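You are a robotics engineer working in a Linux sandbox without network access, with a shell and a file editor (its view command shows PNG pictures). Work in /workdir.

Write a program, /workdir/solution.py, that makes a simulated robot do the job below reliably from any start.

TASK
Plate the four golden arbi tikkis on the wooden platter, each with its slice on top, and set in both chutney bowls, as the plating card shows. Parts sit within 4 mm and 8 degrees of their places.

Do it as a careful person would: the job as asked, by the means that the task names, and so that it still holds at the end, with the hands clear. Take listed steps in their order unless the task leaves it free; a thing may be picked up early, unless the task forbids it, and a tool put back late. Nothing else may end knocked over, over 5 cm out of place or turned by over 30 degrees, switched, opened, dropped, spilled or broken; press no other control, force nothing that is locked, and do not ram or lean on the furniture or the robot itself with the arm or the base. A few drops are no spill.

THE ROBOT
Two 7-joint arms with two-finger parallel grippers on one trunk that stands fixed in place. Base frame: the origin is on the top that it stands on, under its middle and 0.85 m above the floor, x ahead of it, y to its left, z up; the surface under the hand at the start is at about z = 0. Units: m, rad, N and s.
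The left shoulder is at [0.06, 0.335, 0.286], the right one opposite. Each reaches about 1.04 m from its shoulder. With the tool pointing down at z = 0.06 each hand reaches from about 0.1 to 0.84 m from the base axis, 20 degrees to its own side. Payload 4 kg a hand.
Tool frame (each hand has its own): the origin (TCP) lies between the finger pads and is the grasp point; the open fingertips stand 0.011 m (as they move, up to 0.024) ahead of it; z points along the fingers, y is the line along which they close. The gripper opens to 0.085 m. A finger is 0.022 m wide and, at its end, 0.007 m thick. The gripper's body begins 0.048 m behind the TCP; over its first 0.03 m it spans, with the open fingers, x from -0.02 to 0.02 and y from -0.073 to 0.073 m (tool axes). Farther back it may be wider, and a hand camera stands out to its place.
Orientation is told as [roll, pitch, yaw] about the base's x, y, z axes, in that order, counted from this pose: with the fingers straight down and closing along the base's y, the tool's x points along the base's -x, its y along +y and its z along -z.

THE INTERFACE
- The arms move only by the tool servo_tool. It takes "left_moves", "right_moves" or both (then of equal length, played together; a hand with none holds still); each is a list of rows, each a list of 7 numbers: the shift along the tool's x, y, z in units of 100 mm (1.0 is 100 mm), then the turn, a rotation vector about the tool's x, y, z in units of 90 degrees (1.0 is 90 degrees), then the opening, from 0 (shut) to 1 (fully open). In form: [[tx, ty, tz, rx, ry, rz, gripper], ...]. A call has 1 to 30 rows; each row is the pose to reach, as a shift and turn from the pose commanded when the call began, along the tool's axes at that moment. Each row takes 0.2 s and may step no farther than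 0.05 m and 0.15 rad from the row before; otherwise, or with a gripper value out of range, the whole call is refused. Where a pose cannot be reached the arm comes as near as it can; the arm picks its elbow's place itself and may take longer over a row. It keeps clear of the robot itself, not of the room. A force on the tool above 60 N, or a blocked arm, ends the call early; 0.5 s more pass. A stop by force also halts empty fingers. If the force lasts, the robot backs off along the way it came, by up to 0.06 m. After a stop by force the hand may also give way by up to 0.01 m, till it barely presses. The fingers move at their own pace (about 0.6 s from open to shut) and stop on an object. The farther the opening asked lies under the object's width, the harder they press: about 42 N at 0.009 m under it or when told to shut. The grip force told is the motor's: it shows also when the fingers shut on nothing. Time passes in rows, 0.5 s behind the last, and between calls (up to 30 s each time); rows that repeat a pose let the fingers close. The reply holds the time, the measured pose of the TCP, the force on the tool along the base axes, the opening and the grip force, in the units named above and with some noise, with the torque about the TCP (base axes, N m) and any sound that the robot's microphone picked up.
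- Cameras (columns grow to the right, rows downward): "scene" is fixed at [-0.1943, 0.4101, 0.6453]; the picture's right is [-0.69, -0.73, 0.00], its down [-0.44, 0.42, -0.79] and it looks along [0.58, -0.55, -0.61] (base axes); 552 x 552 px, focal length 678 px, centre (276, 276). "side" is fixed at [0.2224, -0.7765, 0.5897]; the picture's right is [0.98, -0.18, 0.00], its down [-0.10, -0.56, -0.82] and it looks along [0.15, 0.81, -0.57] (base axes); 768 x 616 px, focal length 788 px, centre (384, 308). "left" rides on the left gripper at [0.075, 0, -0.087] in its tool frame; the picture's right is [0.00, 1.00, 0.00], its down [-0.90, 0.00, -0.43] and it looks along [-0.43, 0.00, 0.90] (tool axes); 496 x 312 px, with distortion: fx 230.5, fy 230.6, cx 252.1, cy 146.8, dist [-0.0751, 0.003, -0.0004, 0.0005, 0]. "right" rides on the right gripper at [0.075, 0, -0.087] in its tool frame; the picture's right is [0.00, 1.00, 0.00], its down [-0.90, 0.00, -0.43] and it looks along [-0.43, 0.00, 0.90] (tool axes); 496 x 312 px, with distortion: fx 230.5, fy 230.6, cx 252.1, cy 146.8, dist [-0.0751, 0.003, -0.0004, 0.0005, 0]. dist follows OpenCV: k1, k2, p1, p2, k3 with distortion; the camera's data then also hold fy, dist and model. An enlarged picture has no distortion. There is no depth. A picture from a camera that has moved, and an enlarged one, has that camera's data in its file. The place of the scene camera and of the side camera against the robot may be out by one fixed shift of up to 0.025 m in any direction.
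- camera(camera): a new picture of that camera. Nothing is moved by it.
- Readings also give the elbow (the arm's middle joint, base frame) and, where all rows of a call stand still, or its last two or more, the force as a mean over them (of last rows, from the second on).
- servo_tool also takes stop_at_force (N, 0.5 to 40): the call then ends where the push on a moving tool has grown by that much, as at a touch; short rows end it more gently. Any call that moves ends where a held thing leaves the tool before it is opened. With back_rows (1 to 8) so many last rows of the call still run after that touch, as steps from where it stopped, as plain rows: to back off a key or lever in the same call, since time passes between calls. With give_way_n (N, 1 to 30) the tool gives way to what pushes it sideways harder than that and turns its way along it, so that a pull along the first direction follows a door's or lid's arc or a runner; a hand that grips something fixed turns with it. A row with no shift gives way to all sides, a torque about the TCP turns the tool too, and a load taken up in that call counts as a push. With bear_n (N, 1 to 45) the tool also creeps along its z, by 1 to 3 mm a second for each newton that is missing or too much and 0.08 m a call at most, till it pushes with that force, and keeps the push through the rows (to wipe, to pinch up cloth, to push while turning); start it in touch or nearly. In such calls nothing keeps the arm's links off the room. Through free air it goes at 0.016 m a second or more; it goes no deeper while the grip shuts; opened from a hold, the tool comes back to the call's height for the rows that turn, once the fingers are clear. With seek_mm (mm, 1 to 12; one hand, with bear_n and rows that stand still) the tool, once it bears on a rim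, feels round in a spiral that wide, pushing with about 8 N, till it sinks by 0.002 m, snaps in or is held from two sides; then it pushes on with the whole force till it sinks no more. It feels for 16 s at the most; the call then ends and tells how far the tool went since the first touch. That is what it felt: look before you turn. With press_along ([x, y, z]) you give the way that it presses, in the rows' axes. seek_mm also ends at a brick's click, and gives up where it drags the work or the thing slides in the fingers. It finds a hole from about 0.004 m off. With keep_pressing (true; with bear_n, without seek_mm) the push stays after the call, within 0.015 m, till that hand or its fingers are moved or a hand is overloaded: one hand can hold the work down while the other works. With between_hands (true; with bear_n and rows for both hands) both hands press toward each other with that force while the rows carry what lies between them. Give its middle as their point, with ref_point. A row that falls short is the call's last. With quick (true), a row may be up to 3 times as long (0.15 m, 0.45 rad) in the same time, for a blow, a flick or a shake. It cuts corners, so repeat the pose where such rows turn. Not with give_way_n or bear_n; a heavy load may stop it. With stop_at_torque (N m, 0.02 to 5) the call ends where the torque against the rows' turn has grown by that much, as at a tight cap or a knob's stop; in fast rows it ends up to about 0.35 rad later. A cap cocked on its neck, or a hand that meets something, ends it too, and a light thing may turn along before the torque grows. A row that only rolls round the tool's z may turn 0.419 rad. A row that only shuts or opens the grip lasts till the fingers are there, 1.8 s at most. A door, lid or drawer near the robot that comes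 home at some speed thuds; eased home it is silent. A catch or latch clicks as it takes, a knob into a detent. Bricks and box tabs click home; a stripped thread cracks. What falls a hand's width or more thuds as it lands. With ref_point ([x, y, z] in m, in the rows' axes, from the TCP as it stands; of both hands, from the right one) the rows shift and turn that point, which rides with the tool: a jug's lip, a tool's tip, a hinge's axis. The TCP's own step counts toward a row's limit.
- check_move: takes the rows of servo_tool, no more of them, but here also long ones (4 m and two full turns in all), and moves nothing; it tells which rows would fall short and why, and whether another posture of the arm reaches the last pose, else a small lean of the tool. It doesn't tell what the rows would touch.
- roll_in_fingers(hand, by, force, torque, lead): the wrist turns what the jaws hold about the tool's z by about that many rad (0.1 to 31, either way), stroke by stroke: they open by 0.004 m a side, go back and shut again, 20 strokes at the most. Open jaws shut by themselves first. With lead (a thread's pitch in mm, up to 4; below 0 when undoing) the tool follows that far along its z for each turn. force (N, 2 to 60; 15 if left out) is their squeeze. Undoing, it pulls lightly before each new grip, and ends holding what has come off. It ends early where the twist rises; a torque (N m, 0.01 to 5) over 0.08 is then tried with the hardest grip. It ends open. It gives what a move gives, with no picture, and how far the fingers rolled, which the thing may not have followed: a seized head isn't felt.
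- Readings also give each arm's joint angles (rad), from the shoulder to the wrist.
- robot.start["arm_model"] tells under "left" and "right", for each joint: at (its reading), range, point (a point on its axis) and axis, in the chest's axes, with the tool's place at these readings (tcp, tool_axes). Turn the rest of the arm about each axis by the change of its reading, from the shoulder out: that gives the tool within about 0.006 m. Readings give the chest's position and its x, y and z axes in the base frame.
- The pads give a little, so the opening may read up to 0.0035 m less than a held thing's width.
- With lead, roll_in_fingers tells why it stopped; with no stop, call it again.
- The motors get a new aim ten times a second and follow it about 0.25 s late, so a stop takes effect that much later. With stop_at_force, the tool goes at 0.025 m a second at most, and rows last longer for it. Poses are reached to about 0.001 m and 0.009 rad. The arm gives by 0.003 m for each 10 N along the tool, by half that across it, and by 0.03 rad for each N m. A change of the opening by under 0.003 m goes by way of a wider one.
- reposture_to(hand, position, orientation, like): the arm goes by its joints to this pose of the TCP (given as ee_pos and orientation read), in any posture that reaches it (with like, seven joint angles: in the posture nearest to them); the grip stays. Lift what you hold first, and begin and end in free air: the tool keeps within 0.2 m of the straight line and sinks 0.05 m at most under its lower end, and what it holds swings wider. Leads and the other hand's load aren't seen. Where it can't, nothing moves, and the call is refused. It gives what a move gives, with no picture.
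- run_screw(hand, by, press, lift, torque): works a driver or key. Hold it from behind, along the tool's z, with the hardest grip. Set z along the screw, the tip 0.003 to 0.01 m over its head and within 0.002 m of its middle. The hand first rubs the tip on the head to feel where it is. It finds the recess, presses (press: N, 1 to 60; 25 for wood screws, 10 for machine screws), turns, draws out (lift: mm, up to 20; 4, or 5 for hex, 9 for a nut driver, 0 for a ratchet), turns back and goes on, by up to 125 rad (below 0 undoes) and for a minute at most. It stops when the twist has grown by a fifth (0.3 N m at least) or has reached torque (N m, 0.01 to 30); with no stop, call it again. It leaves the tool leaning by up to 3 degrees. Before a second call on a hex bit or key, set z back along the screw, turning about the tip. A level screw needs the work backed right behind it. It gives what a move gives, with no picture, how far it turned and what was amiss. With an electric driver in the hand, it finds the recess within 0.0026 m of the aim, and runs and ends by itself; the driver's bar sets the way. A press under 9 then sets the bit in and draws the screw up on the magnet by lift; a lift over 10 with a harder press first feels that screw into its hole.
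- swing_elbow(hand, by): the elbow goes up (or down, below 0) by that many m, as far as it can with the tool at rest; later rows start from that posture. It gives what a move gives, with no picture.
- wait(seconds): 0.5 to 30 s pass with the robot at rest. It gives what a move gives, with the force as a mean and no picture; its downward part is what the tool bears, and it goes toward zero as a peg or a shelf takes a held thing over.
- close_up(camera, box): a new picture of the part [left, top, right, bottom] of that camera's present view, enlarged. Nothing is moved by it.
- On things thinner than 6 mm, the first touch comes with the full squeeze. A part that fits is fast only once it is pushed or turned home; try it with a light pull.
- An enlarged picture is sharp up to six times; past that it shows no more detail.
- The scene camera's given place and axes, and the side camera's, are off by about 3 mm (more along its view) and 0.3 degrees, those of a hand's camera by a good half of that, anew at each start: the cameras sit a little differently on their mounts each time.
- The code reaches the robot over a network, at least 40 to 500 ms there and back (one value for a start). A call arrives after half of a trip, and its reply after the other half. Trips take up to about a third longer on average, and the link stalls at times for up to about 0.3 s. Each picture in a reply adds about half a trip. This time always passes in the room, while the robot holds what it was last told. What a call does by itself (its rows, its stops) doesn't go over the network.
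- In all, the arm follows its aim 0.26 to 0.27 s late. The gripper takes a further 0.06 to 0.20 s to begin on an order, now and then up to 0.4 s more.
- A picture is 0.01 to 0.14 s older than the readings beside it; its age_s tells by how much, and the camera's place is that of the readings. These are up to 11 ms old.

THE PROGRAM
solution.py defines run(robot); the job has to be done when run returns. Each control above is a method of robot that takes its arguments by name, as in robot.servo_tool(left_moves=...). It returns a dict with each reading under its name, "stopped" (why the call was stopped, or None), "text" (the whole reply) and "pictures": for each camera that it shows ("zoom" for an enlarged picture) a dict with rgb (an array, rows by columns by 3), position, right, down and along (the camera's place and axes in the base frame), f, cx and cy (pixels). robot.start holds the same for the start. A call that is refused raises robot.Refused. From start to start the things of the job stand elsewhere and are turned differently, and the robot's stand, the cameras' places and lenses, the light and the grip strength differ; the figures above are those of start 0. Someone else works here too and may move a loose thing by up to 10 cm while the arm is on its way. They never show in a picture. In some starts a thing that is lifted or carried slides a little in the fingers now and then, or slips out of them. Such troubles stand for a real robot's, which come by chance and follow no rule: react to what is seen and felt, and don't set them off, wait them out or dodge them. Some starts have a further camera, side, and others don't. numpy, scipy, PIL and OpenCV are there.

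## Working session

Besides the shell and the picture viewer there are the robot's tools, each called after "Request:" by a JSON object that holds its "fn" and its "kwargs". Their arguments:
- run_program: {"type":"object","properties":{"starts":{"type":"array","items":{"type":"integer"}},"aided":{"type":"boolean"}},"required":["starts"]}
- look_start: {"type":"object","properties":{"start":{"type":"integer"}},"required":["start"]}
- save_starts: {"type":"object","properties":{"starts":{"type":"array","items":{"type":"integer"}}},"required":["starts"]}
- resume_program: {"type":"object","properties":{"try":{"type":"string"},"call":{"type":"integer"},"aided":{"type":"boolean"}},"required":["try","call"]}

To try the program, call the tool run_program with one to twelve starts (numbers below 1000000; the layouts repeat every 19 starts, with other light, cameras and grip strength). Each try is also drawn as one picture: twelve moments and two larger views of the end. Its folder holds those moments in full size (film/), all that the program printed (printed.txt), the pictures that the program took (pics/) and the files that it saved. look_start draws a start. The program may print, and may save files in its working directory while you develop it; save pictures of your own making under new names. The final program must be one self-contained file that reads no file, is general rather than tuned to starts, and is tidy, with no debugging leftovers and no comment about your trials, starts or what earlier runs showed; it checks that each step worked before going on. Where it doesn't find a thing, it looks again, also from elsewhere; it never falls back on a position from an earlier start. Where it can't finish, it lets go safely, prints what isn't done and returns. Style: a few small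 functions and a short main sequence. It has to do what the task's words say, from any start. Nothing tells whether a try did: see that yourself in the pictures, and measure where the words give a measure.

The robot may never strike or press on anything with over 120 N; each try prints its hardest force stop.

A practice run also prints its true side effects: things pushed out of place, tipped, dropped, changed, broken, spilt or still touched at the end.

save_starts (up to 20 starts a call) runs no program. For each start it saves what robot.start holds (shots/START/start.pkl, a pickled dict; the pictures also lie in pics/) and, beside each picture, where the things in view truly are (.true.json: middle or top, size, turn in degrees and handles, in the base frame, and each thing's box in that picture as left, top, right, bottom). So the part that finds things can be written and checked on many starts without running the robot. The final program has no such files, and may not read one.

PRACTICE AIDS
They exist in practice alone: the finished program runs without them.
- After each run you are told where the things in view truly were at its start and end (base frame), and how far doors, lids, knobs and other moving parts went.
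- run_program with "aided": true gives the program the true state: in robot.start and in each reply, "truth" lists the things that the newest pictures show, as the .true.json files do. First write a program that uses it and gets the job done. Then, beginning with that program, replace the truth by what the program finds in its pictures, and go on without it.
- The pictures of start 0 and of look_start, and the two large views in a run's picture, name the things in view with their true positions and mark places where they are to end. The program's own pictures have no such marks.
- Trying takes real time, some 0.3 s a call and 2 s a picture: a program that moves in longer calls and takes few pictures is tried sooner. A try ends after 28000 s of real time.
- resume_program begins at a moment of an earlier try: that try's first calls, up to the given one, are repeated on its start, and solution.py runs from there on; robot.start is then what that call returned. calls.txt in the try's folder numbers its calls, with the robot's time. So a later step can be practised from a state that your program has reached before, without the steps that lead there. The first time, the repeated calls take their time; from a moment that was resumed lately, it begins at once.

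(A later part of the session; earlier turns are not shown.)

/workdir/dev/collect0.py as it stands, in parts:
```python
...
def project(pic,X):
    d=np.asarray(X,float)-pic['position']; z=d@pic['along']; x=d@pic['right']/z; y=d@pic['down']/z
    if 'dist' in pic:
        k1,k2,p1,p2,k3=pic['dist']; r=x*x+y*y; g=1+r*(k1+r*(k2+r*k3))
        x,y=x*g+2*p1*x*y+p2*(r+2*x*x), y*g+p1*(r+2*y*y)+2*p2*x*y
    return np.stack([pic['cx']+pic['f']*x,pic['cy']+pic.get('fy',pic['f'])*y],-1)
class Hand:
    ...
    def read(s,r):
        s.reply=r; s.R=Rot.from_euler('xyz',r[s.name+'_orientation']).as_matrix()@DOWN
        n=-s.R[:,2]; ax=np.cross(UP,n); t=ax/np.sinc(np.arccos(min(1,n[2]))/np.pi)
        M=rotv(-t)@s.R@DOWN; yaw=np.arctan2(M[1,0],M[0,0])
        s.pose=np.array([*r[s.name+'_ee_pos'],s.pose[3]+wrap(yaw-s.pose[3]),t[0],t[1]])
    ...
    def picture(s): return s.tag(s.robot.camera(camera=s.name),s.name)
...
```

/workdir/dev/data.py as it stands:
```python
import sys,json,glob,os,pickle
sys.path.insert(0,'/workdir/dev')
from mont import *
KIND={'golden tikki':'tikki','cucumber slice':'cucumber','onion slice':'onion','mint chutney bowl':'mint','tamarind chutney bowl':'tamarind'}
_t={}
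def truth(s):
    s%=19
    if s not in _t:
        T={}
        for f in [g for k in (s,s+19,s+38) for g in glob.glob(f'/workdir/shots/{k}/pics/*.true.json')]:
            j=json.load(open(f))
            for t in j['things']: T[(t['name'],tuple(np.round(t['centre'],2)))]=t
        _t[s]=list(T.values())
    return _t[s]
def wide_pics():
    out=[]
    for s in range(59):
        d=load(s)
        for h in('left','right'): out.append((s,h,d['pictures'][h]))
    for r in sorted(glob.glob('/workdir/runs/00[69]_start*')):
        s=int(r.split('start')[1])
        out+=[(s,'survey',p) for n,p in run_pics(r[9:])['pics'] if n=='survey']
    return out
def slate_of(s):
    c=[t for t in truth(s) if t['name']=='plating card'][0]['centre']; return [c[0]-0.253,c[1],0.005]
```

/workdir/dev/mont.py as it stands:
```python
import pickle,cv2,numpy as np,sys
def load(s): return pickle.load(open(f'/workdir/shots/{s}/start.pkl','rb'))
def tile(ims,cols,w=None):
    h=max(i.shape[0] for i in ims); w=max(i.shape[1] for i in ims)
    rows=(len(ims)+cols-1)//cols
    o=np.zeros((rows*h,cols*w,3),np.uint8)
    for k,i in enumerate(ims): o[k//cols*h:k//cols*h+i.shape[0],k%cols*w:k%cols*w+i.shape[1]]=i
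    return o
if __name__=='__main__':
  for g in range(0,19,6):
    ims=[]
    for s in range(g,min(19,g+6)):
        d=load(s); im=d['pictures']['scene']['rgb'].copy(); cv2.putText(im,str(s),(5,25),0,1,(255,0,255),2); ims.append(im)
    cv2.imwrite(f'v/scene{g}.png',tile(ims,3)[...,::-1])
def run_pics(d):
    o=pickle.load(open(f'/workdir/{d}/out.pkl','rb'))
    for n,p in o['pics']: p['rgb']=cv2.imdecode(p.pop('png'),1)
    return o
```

```bash
cd /workdir/dev; cat > p1_see.py <<'EOF'
"""Plates the arbi tikkis, their slices and the two chutney bowls as the plating card shows."""
from dataclasses import dataclass
from itertools import product

import cv2
import numpy as np
from numpy.linalg import inv, norm
from scipy.spatial.transform import Rotation


class Trouble(Exception):
    """A step did not work out; the hand is empty again."""


class OutOfReach(Trouble):
    """This hand has no way to do the step."""


# ---------------------------------------------------------------- the things and the plating card

@dataclass(frozen=True)
class Kind:
    """A sort of thing: half sizes, outline, the log-RGB mix that drops across the outline, and its colour."""
    name: str
    half: tuple
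    outline: str
    contrast: tuple
    colour: tuple
    colour_spread: tuple


TIKKI = Kind("tikki", (0.0255, 0.0175, 0.008), "patty", (1.5, 0, -1), (5.27, 0.27, -0.53), (0.35, 0.24, 0.35))
CUCUMBER = Kind("cucumber slice", (0.014, 0.014, 0.0055), "face", (0, 0.5, 0.5), (5.5, -0.1, -0.36), (0.3, 0.09, 0.22))
ONION = Kind("onion slice", (0.014, 0.014, 0.0055), "face", (0, 0.5, 0.5), (5.1, 0.3, 0.14), (0.6, 0.25, 0.12))
MINT = Kind("mint bowl", (0.026, 0.026, 0.015), "rim", (0, 0, 1), (5.0, -0.3, -0.62), (0.35, 0.13, 0.25))
TAMARIND = Kind("tamarind bowl", (0.026, 0.026, 0.015), "rim", (0, 0, 1), (4.3, 0.66, -0.15), (0.55, 0.28, 0.14))
LEAF = Kind("leaf", (0.033, 0.120, 0.0), "rectangle", (-1.5, 1.5, 0), (5.1, -0.43, -0.72), (0.4, 0.2, 0.35))
SLATE = Kind("slate", (0.15, 0.24, 0.005), "rectangle", (-2, 0, 1.5), (4.55, 0.03, -0.03), (0.35, 0.12, 0.12))
TRAY = Kind("tray", (0.0425, 0.175, 0.004), "rectangle", (0, 1, 0), (5.5, 0.03, -0.05), (0.3, 0.15, 0.2))


@dataclass(frozen=True)
class Place:
    """Where a part's middle belongs, from the leaf's middle: x toward the bowls, y to the left, z up."""
    kind: Kind
    at: tuple


ROW = (0.0885, 0.0295, -0.0295, -0.0885)
PLACES = (Place(MINT, (0.068, 0.045, 0.007)), Place(TAMARIND, (0.068, -0.045, 0.007)),
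          *(Place(TIKKI, (0, y, 0.008)) for y in ROW),
          *(Place(CUCUMBER, (0, y, 0.0215)) for y in ROW[0::2]),
          *(Place(ONION, (0, y, 0.0215)) for y in ROW[1::2]))

LEAF_HEIGHT = 0.028
PART_HEIGHT = 0.024  # about where the tops of loose parts are
FINGER_ROW = 176  # the fingers cover a hand's picture from this row down
CELL = 0.002
GRID = np.stack(np.meshgrid(np.arange(0.05, 0.62, CELL), np.arange(-0.52, 0.52, CELL), indexing="ij"), -1)


# ---------------------------------------------------------------- geometry

def pose(position=(0, 0, 0), turn=(0, 0, 0)):
    """The 4x4 pose (or a stack of them) with this position and rotation vector."""
    position, turn = np.broadcast_arrays(np.asarray(position, float), np.asarray(turn, float))
    result = np.zeros(position.shape[:-1] + (4, 4))
    result[..., :3, :3] = Rotation.from_rotvec(turn.reshape(-1, 3).copy()).as_matrix().reshape(turn.shape + (3,))
    result[..., :3, 3], result[..., 3, 3] = position, 1
    return result


def about(axis, angle):
    return pose(turn=np.multiply.outer(angle, np.eye(3)["xyz".index(axis)]))


def apply(frame, points):
    return np.asarray(points) @ frame[..., :3, :3].swapaxes(-1, -2) + frame[..., None, :3, 3]


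def angle_between(first, second):
    return np.arccos(np.clip(((first[..., :3, :3] * second[..., :3, :3]).sum((-1, -2)) - 1) / 2, -1, 1))


def unit(vectors):
    return vectors / (norm(vectors, axis=-1, keepdims=True) + 1e-12)


def circle(count):
    angles = np.linspace(0, 2 * np.pi, count, endpoint=False)
    return np.stack([np.cos(angles), np.sin(angles), 0 * angles], -1)


def grid_at(height):
    return np.dstack([GRID, np.full(GRID.shape[:2], height)])


def best_cell(scores):
    return GRID[np.unravel_index(scores.argmax(), scores.shape)]


@dataclass
class Solid:
    """An upright prism in its own frame: a box whose corners may be rounded, up to a cylinder."""
    frame: np.ndarray
    half: tuple
    rounding: float = 0.0

    def distance(self, points):
        local = np.abs(apply(inv(self.frame), points)) - self.half
        side = local[..., :2] + self.rounding
        flat = norm(np.maximum(side, 0), axis=-1) + np.minimum(side.max(-1), 0) - self.rounding
        both = np.stack([flat, local[..., 2]], -1)
        return norm(np.maximum(both, 0), axis=-1) + np.minimum(both.max(-1), 0)

    def under(self, points, margin=0.0):
        return (np.abs(apply(inv(self.frame), points)[..., :2]) < np.add(self.half[:2], margin)).all(-1)


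# ---------------------------------------------------------------- measuring in pictures

class View:
    """A hand camera's picture with the camera's pose and lens."""

    def __init__(self, picture):
        self.pose = pose(picture["position"])
        self.pose[:3, :3] = np.stack([picture["right"], picture["down"], picture["along"]], 1)
        self.focal = np.array([picture["f"], picture.get("fy", picture["f"])])
        self.centre = np.array([picture["cx"], picture["cy"]])
        self.radial = picture.get("dist", (0, 0))[:2]
        self.log = np.log(picture["rgb"].astype(np.float32) + 8)

    def pixels(self, local):
        flat = np.clip(local[..., :2] / np.maximum(local[..., 2:], 1e-3), -1.6, 1.6)
        square = (flat ** 2).sum(-1, keepdims=True)
        return self.centre + self.focal * flat * (1 + square * (self.radial[0] + square * self.radial[1]))

    def sample(self, image, local):
        """The image's values at rows of points in the camera's frame; NaN outside of it."""
        return cv2.remap(image, self.pixels(local).astype(np.float32), None, cv2.INTER_LINEAR, borderValue=[np.nan] * 3)

    def colours(self, points):
        """Log green, log red over green and log blue over green at rows of points in the base frame."""
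        image = cv2.GaussianBlur(self.log, None, 0.003 * self.focal[0])
        red, green, blue = np.moveaxis(self.sample(image, apply(inv(self.pose), points)), -1, 0)
        return np.stack([green, red - green, blue - green], -1)


def likeness(kind, colours):
    misfit = (colours - np.float32(kind.colour)) / np.float32(kind.colour_spread)
    return np.nan_to_num(np.exp(-0.5 * (misfit ** 2).sum(-1)))


def outline(kind, eye, gap):
    """Pairs of points on the bright and the dark side of a thing's outline, as seen from `eye` in its own frame."""
    normals, top = circle(48), np.array([0, 0, kind.half[2]])
    if kind.outline == "rim":
        rim = np.tile(top + 0.0248 * normals, (2, 1))
        return rim, rim + (gap + 0.0012) * np.r_[normals, -normals]
    if kind.outline == "face":
        points = top + 0.0128 * normals
    elif kind.outline == "patty":
        across = unit(np.cross(eye, [1, 0, 0]))
        normals = normals[:, :1] * across + normals[:, 1:2] * unit(np.cross(eye, across))
        edge = np.array([0.009, 0.006, 0.008])
        points = sum(half * unit(half * normals) for half in (edge, kind.half - edge))
    else:
        normals = np.repeat(circle(4), 24, 0)
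        along = np.cross([0, 0, 1], normals) * np.tile(np.linspace(-0.92, 0.92, 24), 4)[:, None]
        points = top + (normals + along) * kind.half
    return points - gap * normals, points + gap * normals


def edge_support(kind, view, frames, gap):
    """How well the picture shows the thing's outline at each of its poses in the camera's frame, up to 1."""
    eye = inv(frames[0])[:3, 3]
    image = cv2.GaussianBlur(view.log @ np.float32(kind.contrast), None, 0.7 * gap * view.focal[0] / norm(eye))
    bright, dark = (view.sample(image, apply(frames, side)) for side in outline(kind, eye, gap))
    step = np.nan_to_num(bright - dark)
    return (step / (np.abs(step) + 0.25)).mean(-1)


def maximise(score, spread, rounds):
    """Cross-entropy search for the offsets that score best, from a coarse edge scale to a fine one."""
    random, mean, scatter = np.random.default_rng(0), np.zeros(len(spread)), np.eye(len(spread))
    for gap in np.geomspace(0.003, 0.0006, rounds):
        tries = np.vstack([mean, random.multivariate_normal(mean, scatter, 300)])
        best = tries[np.argsort(score(tries * spread, gap) - 0.002 * (tries ** 2).sum(1))[-30:]]
        scatter = 0.3 * scatter + 0.7 * (best - mean).T @ (best - mean) / len(best)
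        mean = best.mean(0)
    return mean * spread


def fit(kind, views, guess, shift, tilt=0.0, yaw=0.0):
    """The pose near `guess`, within about these spreads in its own axes, whose outline fits best; and its support."""
    def score(offsets, gap):
        frames = guess @ pose(offsets[:, :3], offsets[:, 3:])
        return np.mean([edge_support(kind, view, inv(view.pose) @ frames, gap) for view in views], 0)

    is_round = kind.half[0] == kind.half[1]
    offset = maximise(score, np.array([*shift, tilt, tilt, 0 if is_round else yaw]), 20)
    return guess @ pose(offset[:3], offset[3:]), score(offset[None], 0.001)[0]


def refit(kind, views, guess, shift):
    """As fit, for a part expected as `guess`: a tilt or a larger shift counts only where the pictures insist."""
    near, far = fit(kind, views, guess, shift, 0, 0.1), fit(kind, views, guess, (0.004,) * 3, 0.2, 0.15)
    return far if far[1] > near[1] + 0.04 else near


def fit_mount(views, leaf):
    """How a camera sits off its stated mount, from views of the leaf from opposite sides."""
    def score(offsets, gap):
        frames, mounts = leaf @ pose(offsets[:, :3], offsets[:, 3:6]), pose(offsets[:, 6:9], offsets[:, 9:])
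        return np.mean([edge_support(LEAF, view, inv(view.pose @ mounts) @ frames, gap) for view in views], 0)

    offset = maximise(score, np.repeat([0.005, 0.003, 0.003, 0.03, 0.004, 0.007], [2, 1, 2, 1, 3, 3]), 50)
    return pose(offset[6:9], offset[9:])


# ---------------------------------------------------------------- finding things

def find_rectangle(kind, views, height, yaws=(0.0,)):
    """The pose of a flat rectangular thing whose middle lies at this height."""
    like = np.max([likeness(kind, view.colours(grid_at(height))) for view in views], 0)
    span = np.arange(-0.27, 0.2701, CELL)
    cells = np.stack(np.meshgrid(span, span, [0], indexing="ij"), -1)[:, :, 0]
    shapes = [Solid(about("z", yaw), kind.half) for yaw in yaws]
    scores = np.array([cv2.filter2D(like, -1, np.float32(2 * shape.under(cells)) - shape.under(cells, 0.008),
                                    borderType=cv2.BORDER_CONSTANT) for shape in shapes])
    best = scores.max((1, 2)).argmax()
    if scores.max() < 0.15 * shapes[best].under(cells).sum():
        raise Trouble(f"the {kind.name} was not seen")
    guess = pose([*best_cell(scores[best]), height], [0, 0, yaws[best]])
    return fit(kind, views, guess, (0.004, 0.004, 0), 0, 0.04 if len(yaws) > 1 else 0.005)[0]


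def find_leaf(views):
    """The leaf's pose, with x pointing to its pale stem, beyond which the bowls stand."""
    def stem_brightness(frame):
        line = apply(frame, np.linspace([LEAF.half[0] - 0.003, -0.1, 0], [LEAF.half[0] - 0.003, 0.1, 0], 50))
        return np.nanmean([view.colours(line[None])[..., 0] for view in views])

    leaf = find_rectangle(LEAF, views, LEAF_HEIGHT, np.arange(0, np.pi, 0.08))
    return max(leaf, leaf @ about("z", np.pi), key=stem_brightness)


def spots(kind, colours):
    """For each cell of GRID, how much it looks like the middle of such a part: right colour, an edge all round."""
    def shifted(image, way):
        return np.roll(image, np.rint(way[:2] / CELL).astype(int), (0, 1))

    like, inner, outer = likeness(kind, colours), 0.6 * kind.half[1], kind.half[1] + 0.007
    steps = [norm((shifted(colours, inner * way) - shifted(colours, outer * way)) * np.float32([2, 3, 3]), axis=-1)
             for way in circle(12)]
    edge = np.nan_to_num(np.minimum(steps, 1), nan=0.4).mean(0)
    return cv2.GaussianBlur(np.mean([shifted(like, inner * way) for way in circle(12)], 0) * edge ** 2, None, 1)


def triangulate(kind, views, near):
    """The point at which the views agree on the middle of a part's top, within a few centimetres of `near`."""
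    matrix, vector = 0.002 * np.eye(3), 0.002 * near
    for view in views:
        scores = spots(kind, view.colours(grid_at(near[2]))) * (norm(GRID - near[:2], axis=-1) < 0.03)
        way = unit(np.r_[best_cell(scores), near[2]] - view.pose[:3, 3])
        across = np.eye(3) - np.outer(way, way)
        matrix, vector = matrix + across, vector + across @ view.pose[:3, 3]
    return np.linalg.solve(matrix, vector)


def measure(kind, views, near, floors):
    """The pose of such a part near this point, or None; it counts as tilted more readily on the edge of a floor."""
    def best(turns, tilt):
        return max((fit(kind, views, pose(middle, turn), (0.003, 0.003, 0.004), tilt, 0.4) for turn in turns),
                   key=lambda found: found[1])

    middle = triangulate(kind, views, near) - [0, 0, 0.005]
    yaws = [(0, 0, yaw) for yaw in ((0, 1.05, 2.1) if kind is TIKKI else (0,))]
    level, tilted = best(yaws, 0), best(yaws if kind is TIKKI else 0.4 * circle(5), 0.25)
    footprint = apply(tilted[0], 0.85 * circle(16) * kind.half)
    on_edge = any(0 < floor.under(footprint).mean() < 1 for floor in floors)
    part, support = tilted if tilted[1] > level[1] + (0.003 if on_edge else 0.025) else level
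    top = apply(part, 0.5 * circle(16) * kind.half + [0, 0, 0.005])
    colour = max(likeness(kind, view.colours(top[None])).mean() for view in views)
    return part if support > 0.42 and colour > 0.3 else None
EOF
cat > ev_surv.py <<'EOF'
from data import *
from p1_see import *
import time
np.set_printoptions(precision=1,suppress=True,linewidth=200)
M=pickle.load(open('mounts.pkl','rb'))
def tpose(t): return pose(t['centre'],[0,0,np.radians(t['yaw']+90)])
def six(T): return np.r_[T[:3,3]*1000,np.degrees(Rotation.from_matrix(T[:3,:3]).as_rotvec())]
def mk(p,s,crop=False):
    v=View(p); v.pose=v.pose@M.get((s,p['hand']),np.eye(4))
    if crop: v.log=v.log[:FINGER_ROW]
    return v
if __name__=='__main__':
  for r in sorted(glob.glob('/workdir/runs/009_start*')):
    s=int(r.split('start')[1]); o=run_pics(r[9:]); V=[mk(p,s,True) for n,p in o['pics'] if n=='survey']
    pl=[t for t in truth(s) if t['name']=='wooden platter'][0]; L=tpose(pl)@pose([-0.033,0,0.009]); t=time.time()
    sl=pose(slate_of(s))
    print(s,'leaf',six(inv(L)@find_leaf(V)),'slate',six(inv(sl)@find_rectangle(SLATE,V,0.005)),'tray',six(inv(sl@pose([.09,-.05,.009]))@find_rectangle(TRAY,V,0.014)),round(time.time()-t,1))
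EOF
export MALLOC_TRIM_THRESHOLD_=1000000000 MALLOC_MMAP_THRESHOLD_=1000000000; python3 ev_surv.py
```

```text
10 leaf [-0.  -0.3  0.   0.   0.  -0.1] slate [-0.6 -0.3  0.   0.   0.   0. ] tray [-1.2 -0.5  0.   0.   0.  -0.1] 3.6
14 leaf [ 0.9 -1.5  0.   0.   0.  -0.2] slate [ 0.3 -1.1  0.   0.   0.  -0.1] tray [-0.4 -1.3  0.   0.   0.  -0. ] 3.4
15 leaf [0.2 0.  0.  0.  0.  0.6] slate [35.4 -0.2  0.   0.   0.   0.1] tray [-0.1 -0.   0.   0.   0.  -0. ] 3.3
18 leaf [-0.1 -0.2  0.   0.   0.  -0. ] slate [-0.8 -0.   0.   0.   0.  -0. ] tray [-1.4 -0.5  0.   0.   0.   0.1] 3.2
7 leaf [ 1.4 -0.4  0.   0.   0.  -0.5] slate [ 1.1 -0.3  0.   0.   0.  -0.1] tray [-0.4 -0.5  0.   0.   0.  -0.1] 3.4
9 leaf [-0.2  0.3  0.   0.   0.  -0.1] slate [46.9  0.2  0.   0.   0.  -0.1] tray [-1.5  0.   0.   0.   0.  -0. ] 3.5
```

```bash
cd /workdir/dev; python3 - <<'EOF'
s=open('p1_see.py').read()
a=s.index("    shapes = [Solid(about"); b=s.index("    guess = pose([*best_cell")
s=s[:a]+'''    scores = []
    for yaw in yaws:
        outer, exact, inner = (Solid(about("z", yaw), kind.half).under(cells, margin) for margin in (0.016, 0, -0.016))
        border = (np.float32(exact & ~inner) - (outer & ~exact)) / (exact & ~inner).sum()
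        scores.append(cv2.filter2D(like, -1, border, borderType=cv2.BORDER_CONSTANT))
    best = np.max(scores, (1, 2)).argmax()
    if scores[best].max() < 0.15:
        raise Trouble(f"the {kind.name} was not seen")
'''+s[b:]
open('p1_see.py','w').write(s)
EOF
sed -i 's/^    if scores\[best\].max() < 0.15:/    print("   ",kind.name,scores[best].max())\n&/' p1_see.py
export MALLOC_TRIM_THRESHOLD_=1000000000 MALLOC_MMAP_THRESHOLD_=1000000000; python3 ev_surv.py; sed -i '/print("   ",kind.name/d' p1_see.py
cat > ev_part.py <<'EOF'
from ev_surv import *
K={'golden tikki':TIKKI,'cucumber slice':CUCUMBER,'onion slice':ONION,'mint chutney bowl':MINT,'tamarind chutney bowl':TAMARIND}
RUNS=sorted(glob.glob('/workdir/runs/00[69]_start*')); rng=np.random.default_rng(1)
E=[]
for r in RUNS:
    s=int(r.split('start')[1]); o=run_pics(r[9:]); L=[p for n,p in o['pics'] if n=='look']
    fl=[Solid(pose(slate_of(s)),SLATE.half)]
    for i in range(0,len(L),3):
        t=L[i]['part']; k=K[t['name']]; V=[mk(p,s) for p in L[i:i+2]]
        near=np.r_[np.array(t['centre'][:2])+rng.normal(0,.005,2),0.024]
        T=measure(k,V,near,fl)
        other={ONION:CUCUMBER,CUCUMBER:ONION,MINT:TAMARIND,TAMARIND:MINT,TIKKI:TAMARIND}[k]
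        if measure(other,V,near,fl) is not None: print('CONFUSED',s,k.name)
        if T is None: print('none',s,k.name); continue
        e=(T[:3,3]-t['centre'])*1e3; tilt=np.degrees(np.arccos(min(1,T[2,2]))); dy=(np.degrees(np.arctan2(T[1,0],T[0,0]))-t['yaw']+90)%180-90
        E.append(e)
        if norm(e)>2.2 or t['tilt']>0 or tilt>1 or (k is TIKKI and abs(dy)>2): print(s,L[i]['hand'][0],k.name[:5],e.round(1),'tilt',round(tilt),t['tilt'],'yaw',round(dy,1) if k is TIKKI else '')
print(np.mean(E,0),np.std(E,0))
EOF
python3 ev_part.py
```

```text
    leaf 0.6503068
    slate 0.39853463
    tray 0.70883316
10 leaf [-0.  -0.3  0.   0.   0.  -0.1] slate [-0.6 -0.3  0.   0.   0.   0. ] tray [-1.2 -0.5  0.   0.   0.  -0.1] 3.9
    leaf 0.7829203
    slate 0.5426647
    tray 0.6707993
14 leaf [ 0.9 -1.5  0.   0.   0.  -0.2] slate [ 0.3 -1.1  0.   0.   0.  -0.1] tray [-0.4 -1.3  0.   0.   0.  -0. ] 3.5
    leaf 0.79555863
    slate 0.23616095
    tray 0.6926934
15 leaf [0.2 0.  0.  0.  0.  0.6] slate [-101.8   -0.6    0.     0.     0.     0.1] tray [-0.1 -0.   0.   0.   0.  -0. ] 3.6
    leaf 0.751622
    slate 0.54501396
    tray 0.6573939
18 leaf [-0.1 -0.2  0.   0.   0.  -0. ] slate [-0.8 -0.1  0.   0.   0.  -0. ] tray [-1.4 -0.5  0.   0.   0.   0.1] 4.3
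    leaf 0.7279712
    slate 0.48378134
    tray 0.7978487
7 leaf [ 1.4 -0.4  0.   0.   0.  -0.5] slate [ 0.9 -0.4  0.   0.   0.  -0.1] tray [-0.4 -0.5  0.   0.   0.  -0.1] 3.7
    leaf 0.74111885
    slate 0.42005974
    tray 0.75733596
9 leaf [-0.2  0.3  0.   0.   0.  -0.1] slate [-1.2  0.4  0.   0.   0.   0. ] tray [-1.5  0.   0.   0.   0.  -0. ] 3.6
0 l tikki [ 0.3 -1.1  0.7] tilt 12 20 yaw -3.4
none 0 mint bowl
0 r onion [-0.4 -0.2 -1.6] tilt 40 38 yaw 
2 l tamar [ 1. -1.  0.] tilt 2 0 yaw 
10 l onion [-1.   0.3  0.3] tilt 29 28 yaw 
10 l tamar [-0.9 -0.7 -0.5] tilt 2 0 yaw 
14 l tamar [-0.1 -0.2 -0.7] tilt 27 28 yaw 
15 l onion [ 0.6  0.  -0.5] tilt 27 25 yaw 
15 l tamar [ 0.4 -0.  -0.6] tilt 16 17 yaw 
none 18 tikki
18 r tikki [-0.6 -0.3  1.5] tilt 32 39 yaw 0.1
18 r cucum [-0.8 -0.9  2.3] tilt 0 0 yaw 
9 l tamar [-0.1  0.5  1.5] tilt 21 21 yaw 
9 r cucum [-2.4  4.6 -5.9] tilt 60 0 yaw 
[ 0. -0.  0.] [0.6 0.7 1.3]
```

```bash
cd /workdir/dev; python3 - <<'EOF'
s=open('p1_see.py').read()
a=s.index("def find_rectangle"); b=s.index("    guess = pose([*best_cell")
s=s[:a]+'''def find_rectangle(kind, views, height, yaws=(0.0,)):
    """The pose of a flat rectangular thing whose middle lies at this height."""
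    colours = np.array([view.colours(grid_at(height)) for view in views])
    like = likeness(kind, colours).max(0)
    span = np.arange(-0.28, 0.2801, CELL)
    cells = np.stack(np.meshgrid(span, span, [0], indexing="ij"), -1)[:, :, 0]
    scores = np.array([cv2.filter2D(like - is_wood(colours).any(0), -1,
                                    np.float32(2 * shape.under(cells)) - shape.under(cells, 0.03))
                       for shape in (Solid(about("z", yaw), kind.half) for yaw in yaws)])
    best = scores.max((1, 2)).argmax()
'''+s[b:]
s=s.replace('''    return fit(kind, views, guess, (0.004, 0.004, 0), 0, 0.04 if len(yaws) > 1 else 0.005)[0]
''','''    if like[Solid(guess, kind.half).under(grid_at(height))].mean() < 0.15:
        raise Trouble(f"the {kind.name} was not seen")
    return fit(kind, views, guess, (0.004, 0.004, 0), 0, 0.04 if len(yaws) > 1 else 0.005)[0]
''')
s=s.replace('''def outline(kind''','''def is_wood(colours):
    green, red, blue = np.moveaxis(colours, -1, 0)
    return (green > 4.15) & (red > 0) & (red - blue > 0.2) & (red < 0.12 - 1.2 * blue)


def outline(kind''',1)
s=s.replace('''    colour = max(likeness(kind, view.colours(top[None])).mean() for view in views)
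    return part if support > 0.42 and colour > 0.3 else None''','''    colours = np.array([view.colours(top[None]) for view in views])
    looks_like = max((place.kind for place in PLACES), key=lambda other: likeness(other, colours).mean())
    print('     ',kind.name,looks_like.name,round(float(support),2),likeness(kind,colours).mean().round(2)) if support<0.6 and looks_like is kind or likeness(kind,colours).mean()<0.3 and looks_like is kind else 0
    return part if support > 0.45 and looks_like is kind else None''')
open('p1_see.py','w').write(s)
EOF
export MALLOC_TRIM_THRESHOLD_=1000000000 MALLOC_MMAP_THRESHOLD_=1000000000; python3 ev_surv.py; python3 ev_part.py | grep -v tilt; sed -i "/print('     ',kind.name/d" p1_see.py
python3 - <<'EOF'
from data import *
ims=[]
for r,n in(('006_start0','mint'),('009_start9','cucum')):
    ims+=[p['rgb'] for k,p in run_pics('runs/'+r)['pics'] if k=='look' and p['part']['name'].startswith(n)][:3]
cv2.imwrite('../v/a.png',tile(ims,3)[...,::-1])
EOF
```

```text
10 leaf [-0.  -0.3  0.   0.   0.  -0.1] slate [-0.6 -0.2  0.   0.   0.   0. ] tray [-1.2 -0.5  0.   0.   0.  -0.1] 3.6
      mint bowl mint bowl 0.09 0.53
none 0 mint bowl
      onion slice onion slice 0.32 0.11
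      onion slice onion slice 0.31 0.13
      onion slice onion slice 0.28 0.11
      mint bowl mint bowl 0.56 0.72
      onion slice onion slice 0.2 0.15
      onion slice onion slice 0.21 0.19
      onion slice onion slice 0.17 0.14
      tikki tikki 0.79 0.21
      onion slice onion slice 0.19 0.1
      onion slice onion slice 0.21 0.11
      cucumber slice cucumber slice 0.46 0.56
      onion slice onion slice 0.16 0.06
[-0. -0.  0.] [0.6 0.7 1.2]Traceback (most recent call last):
  File "/workdir/dev/ev_surv.py", line 17, in <module>
    print(s,'leaf',six(inv(L)@find_leaf(V)),'slate',six(inv(sl)@find_rectangle(SLATE,V,0.005)),'tray',six(inv(sl@pose([.09,-.05,.009]))@find_rectangle(TRAY,V,0.014)),round(time.time()-t,1))
                                                                                                                                        ~~~~~~~~~~~~~~^^^^^^^^^^^^^^
  File "/workdir/dev/p1_see.py", line 240, in find_rectangle
    raise Trouble(f"the {kind.name} was not seen")
p1_see.Trouble: the tray was not seen
```

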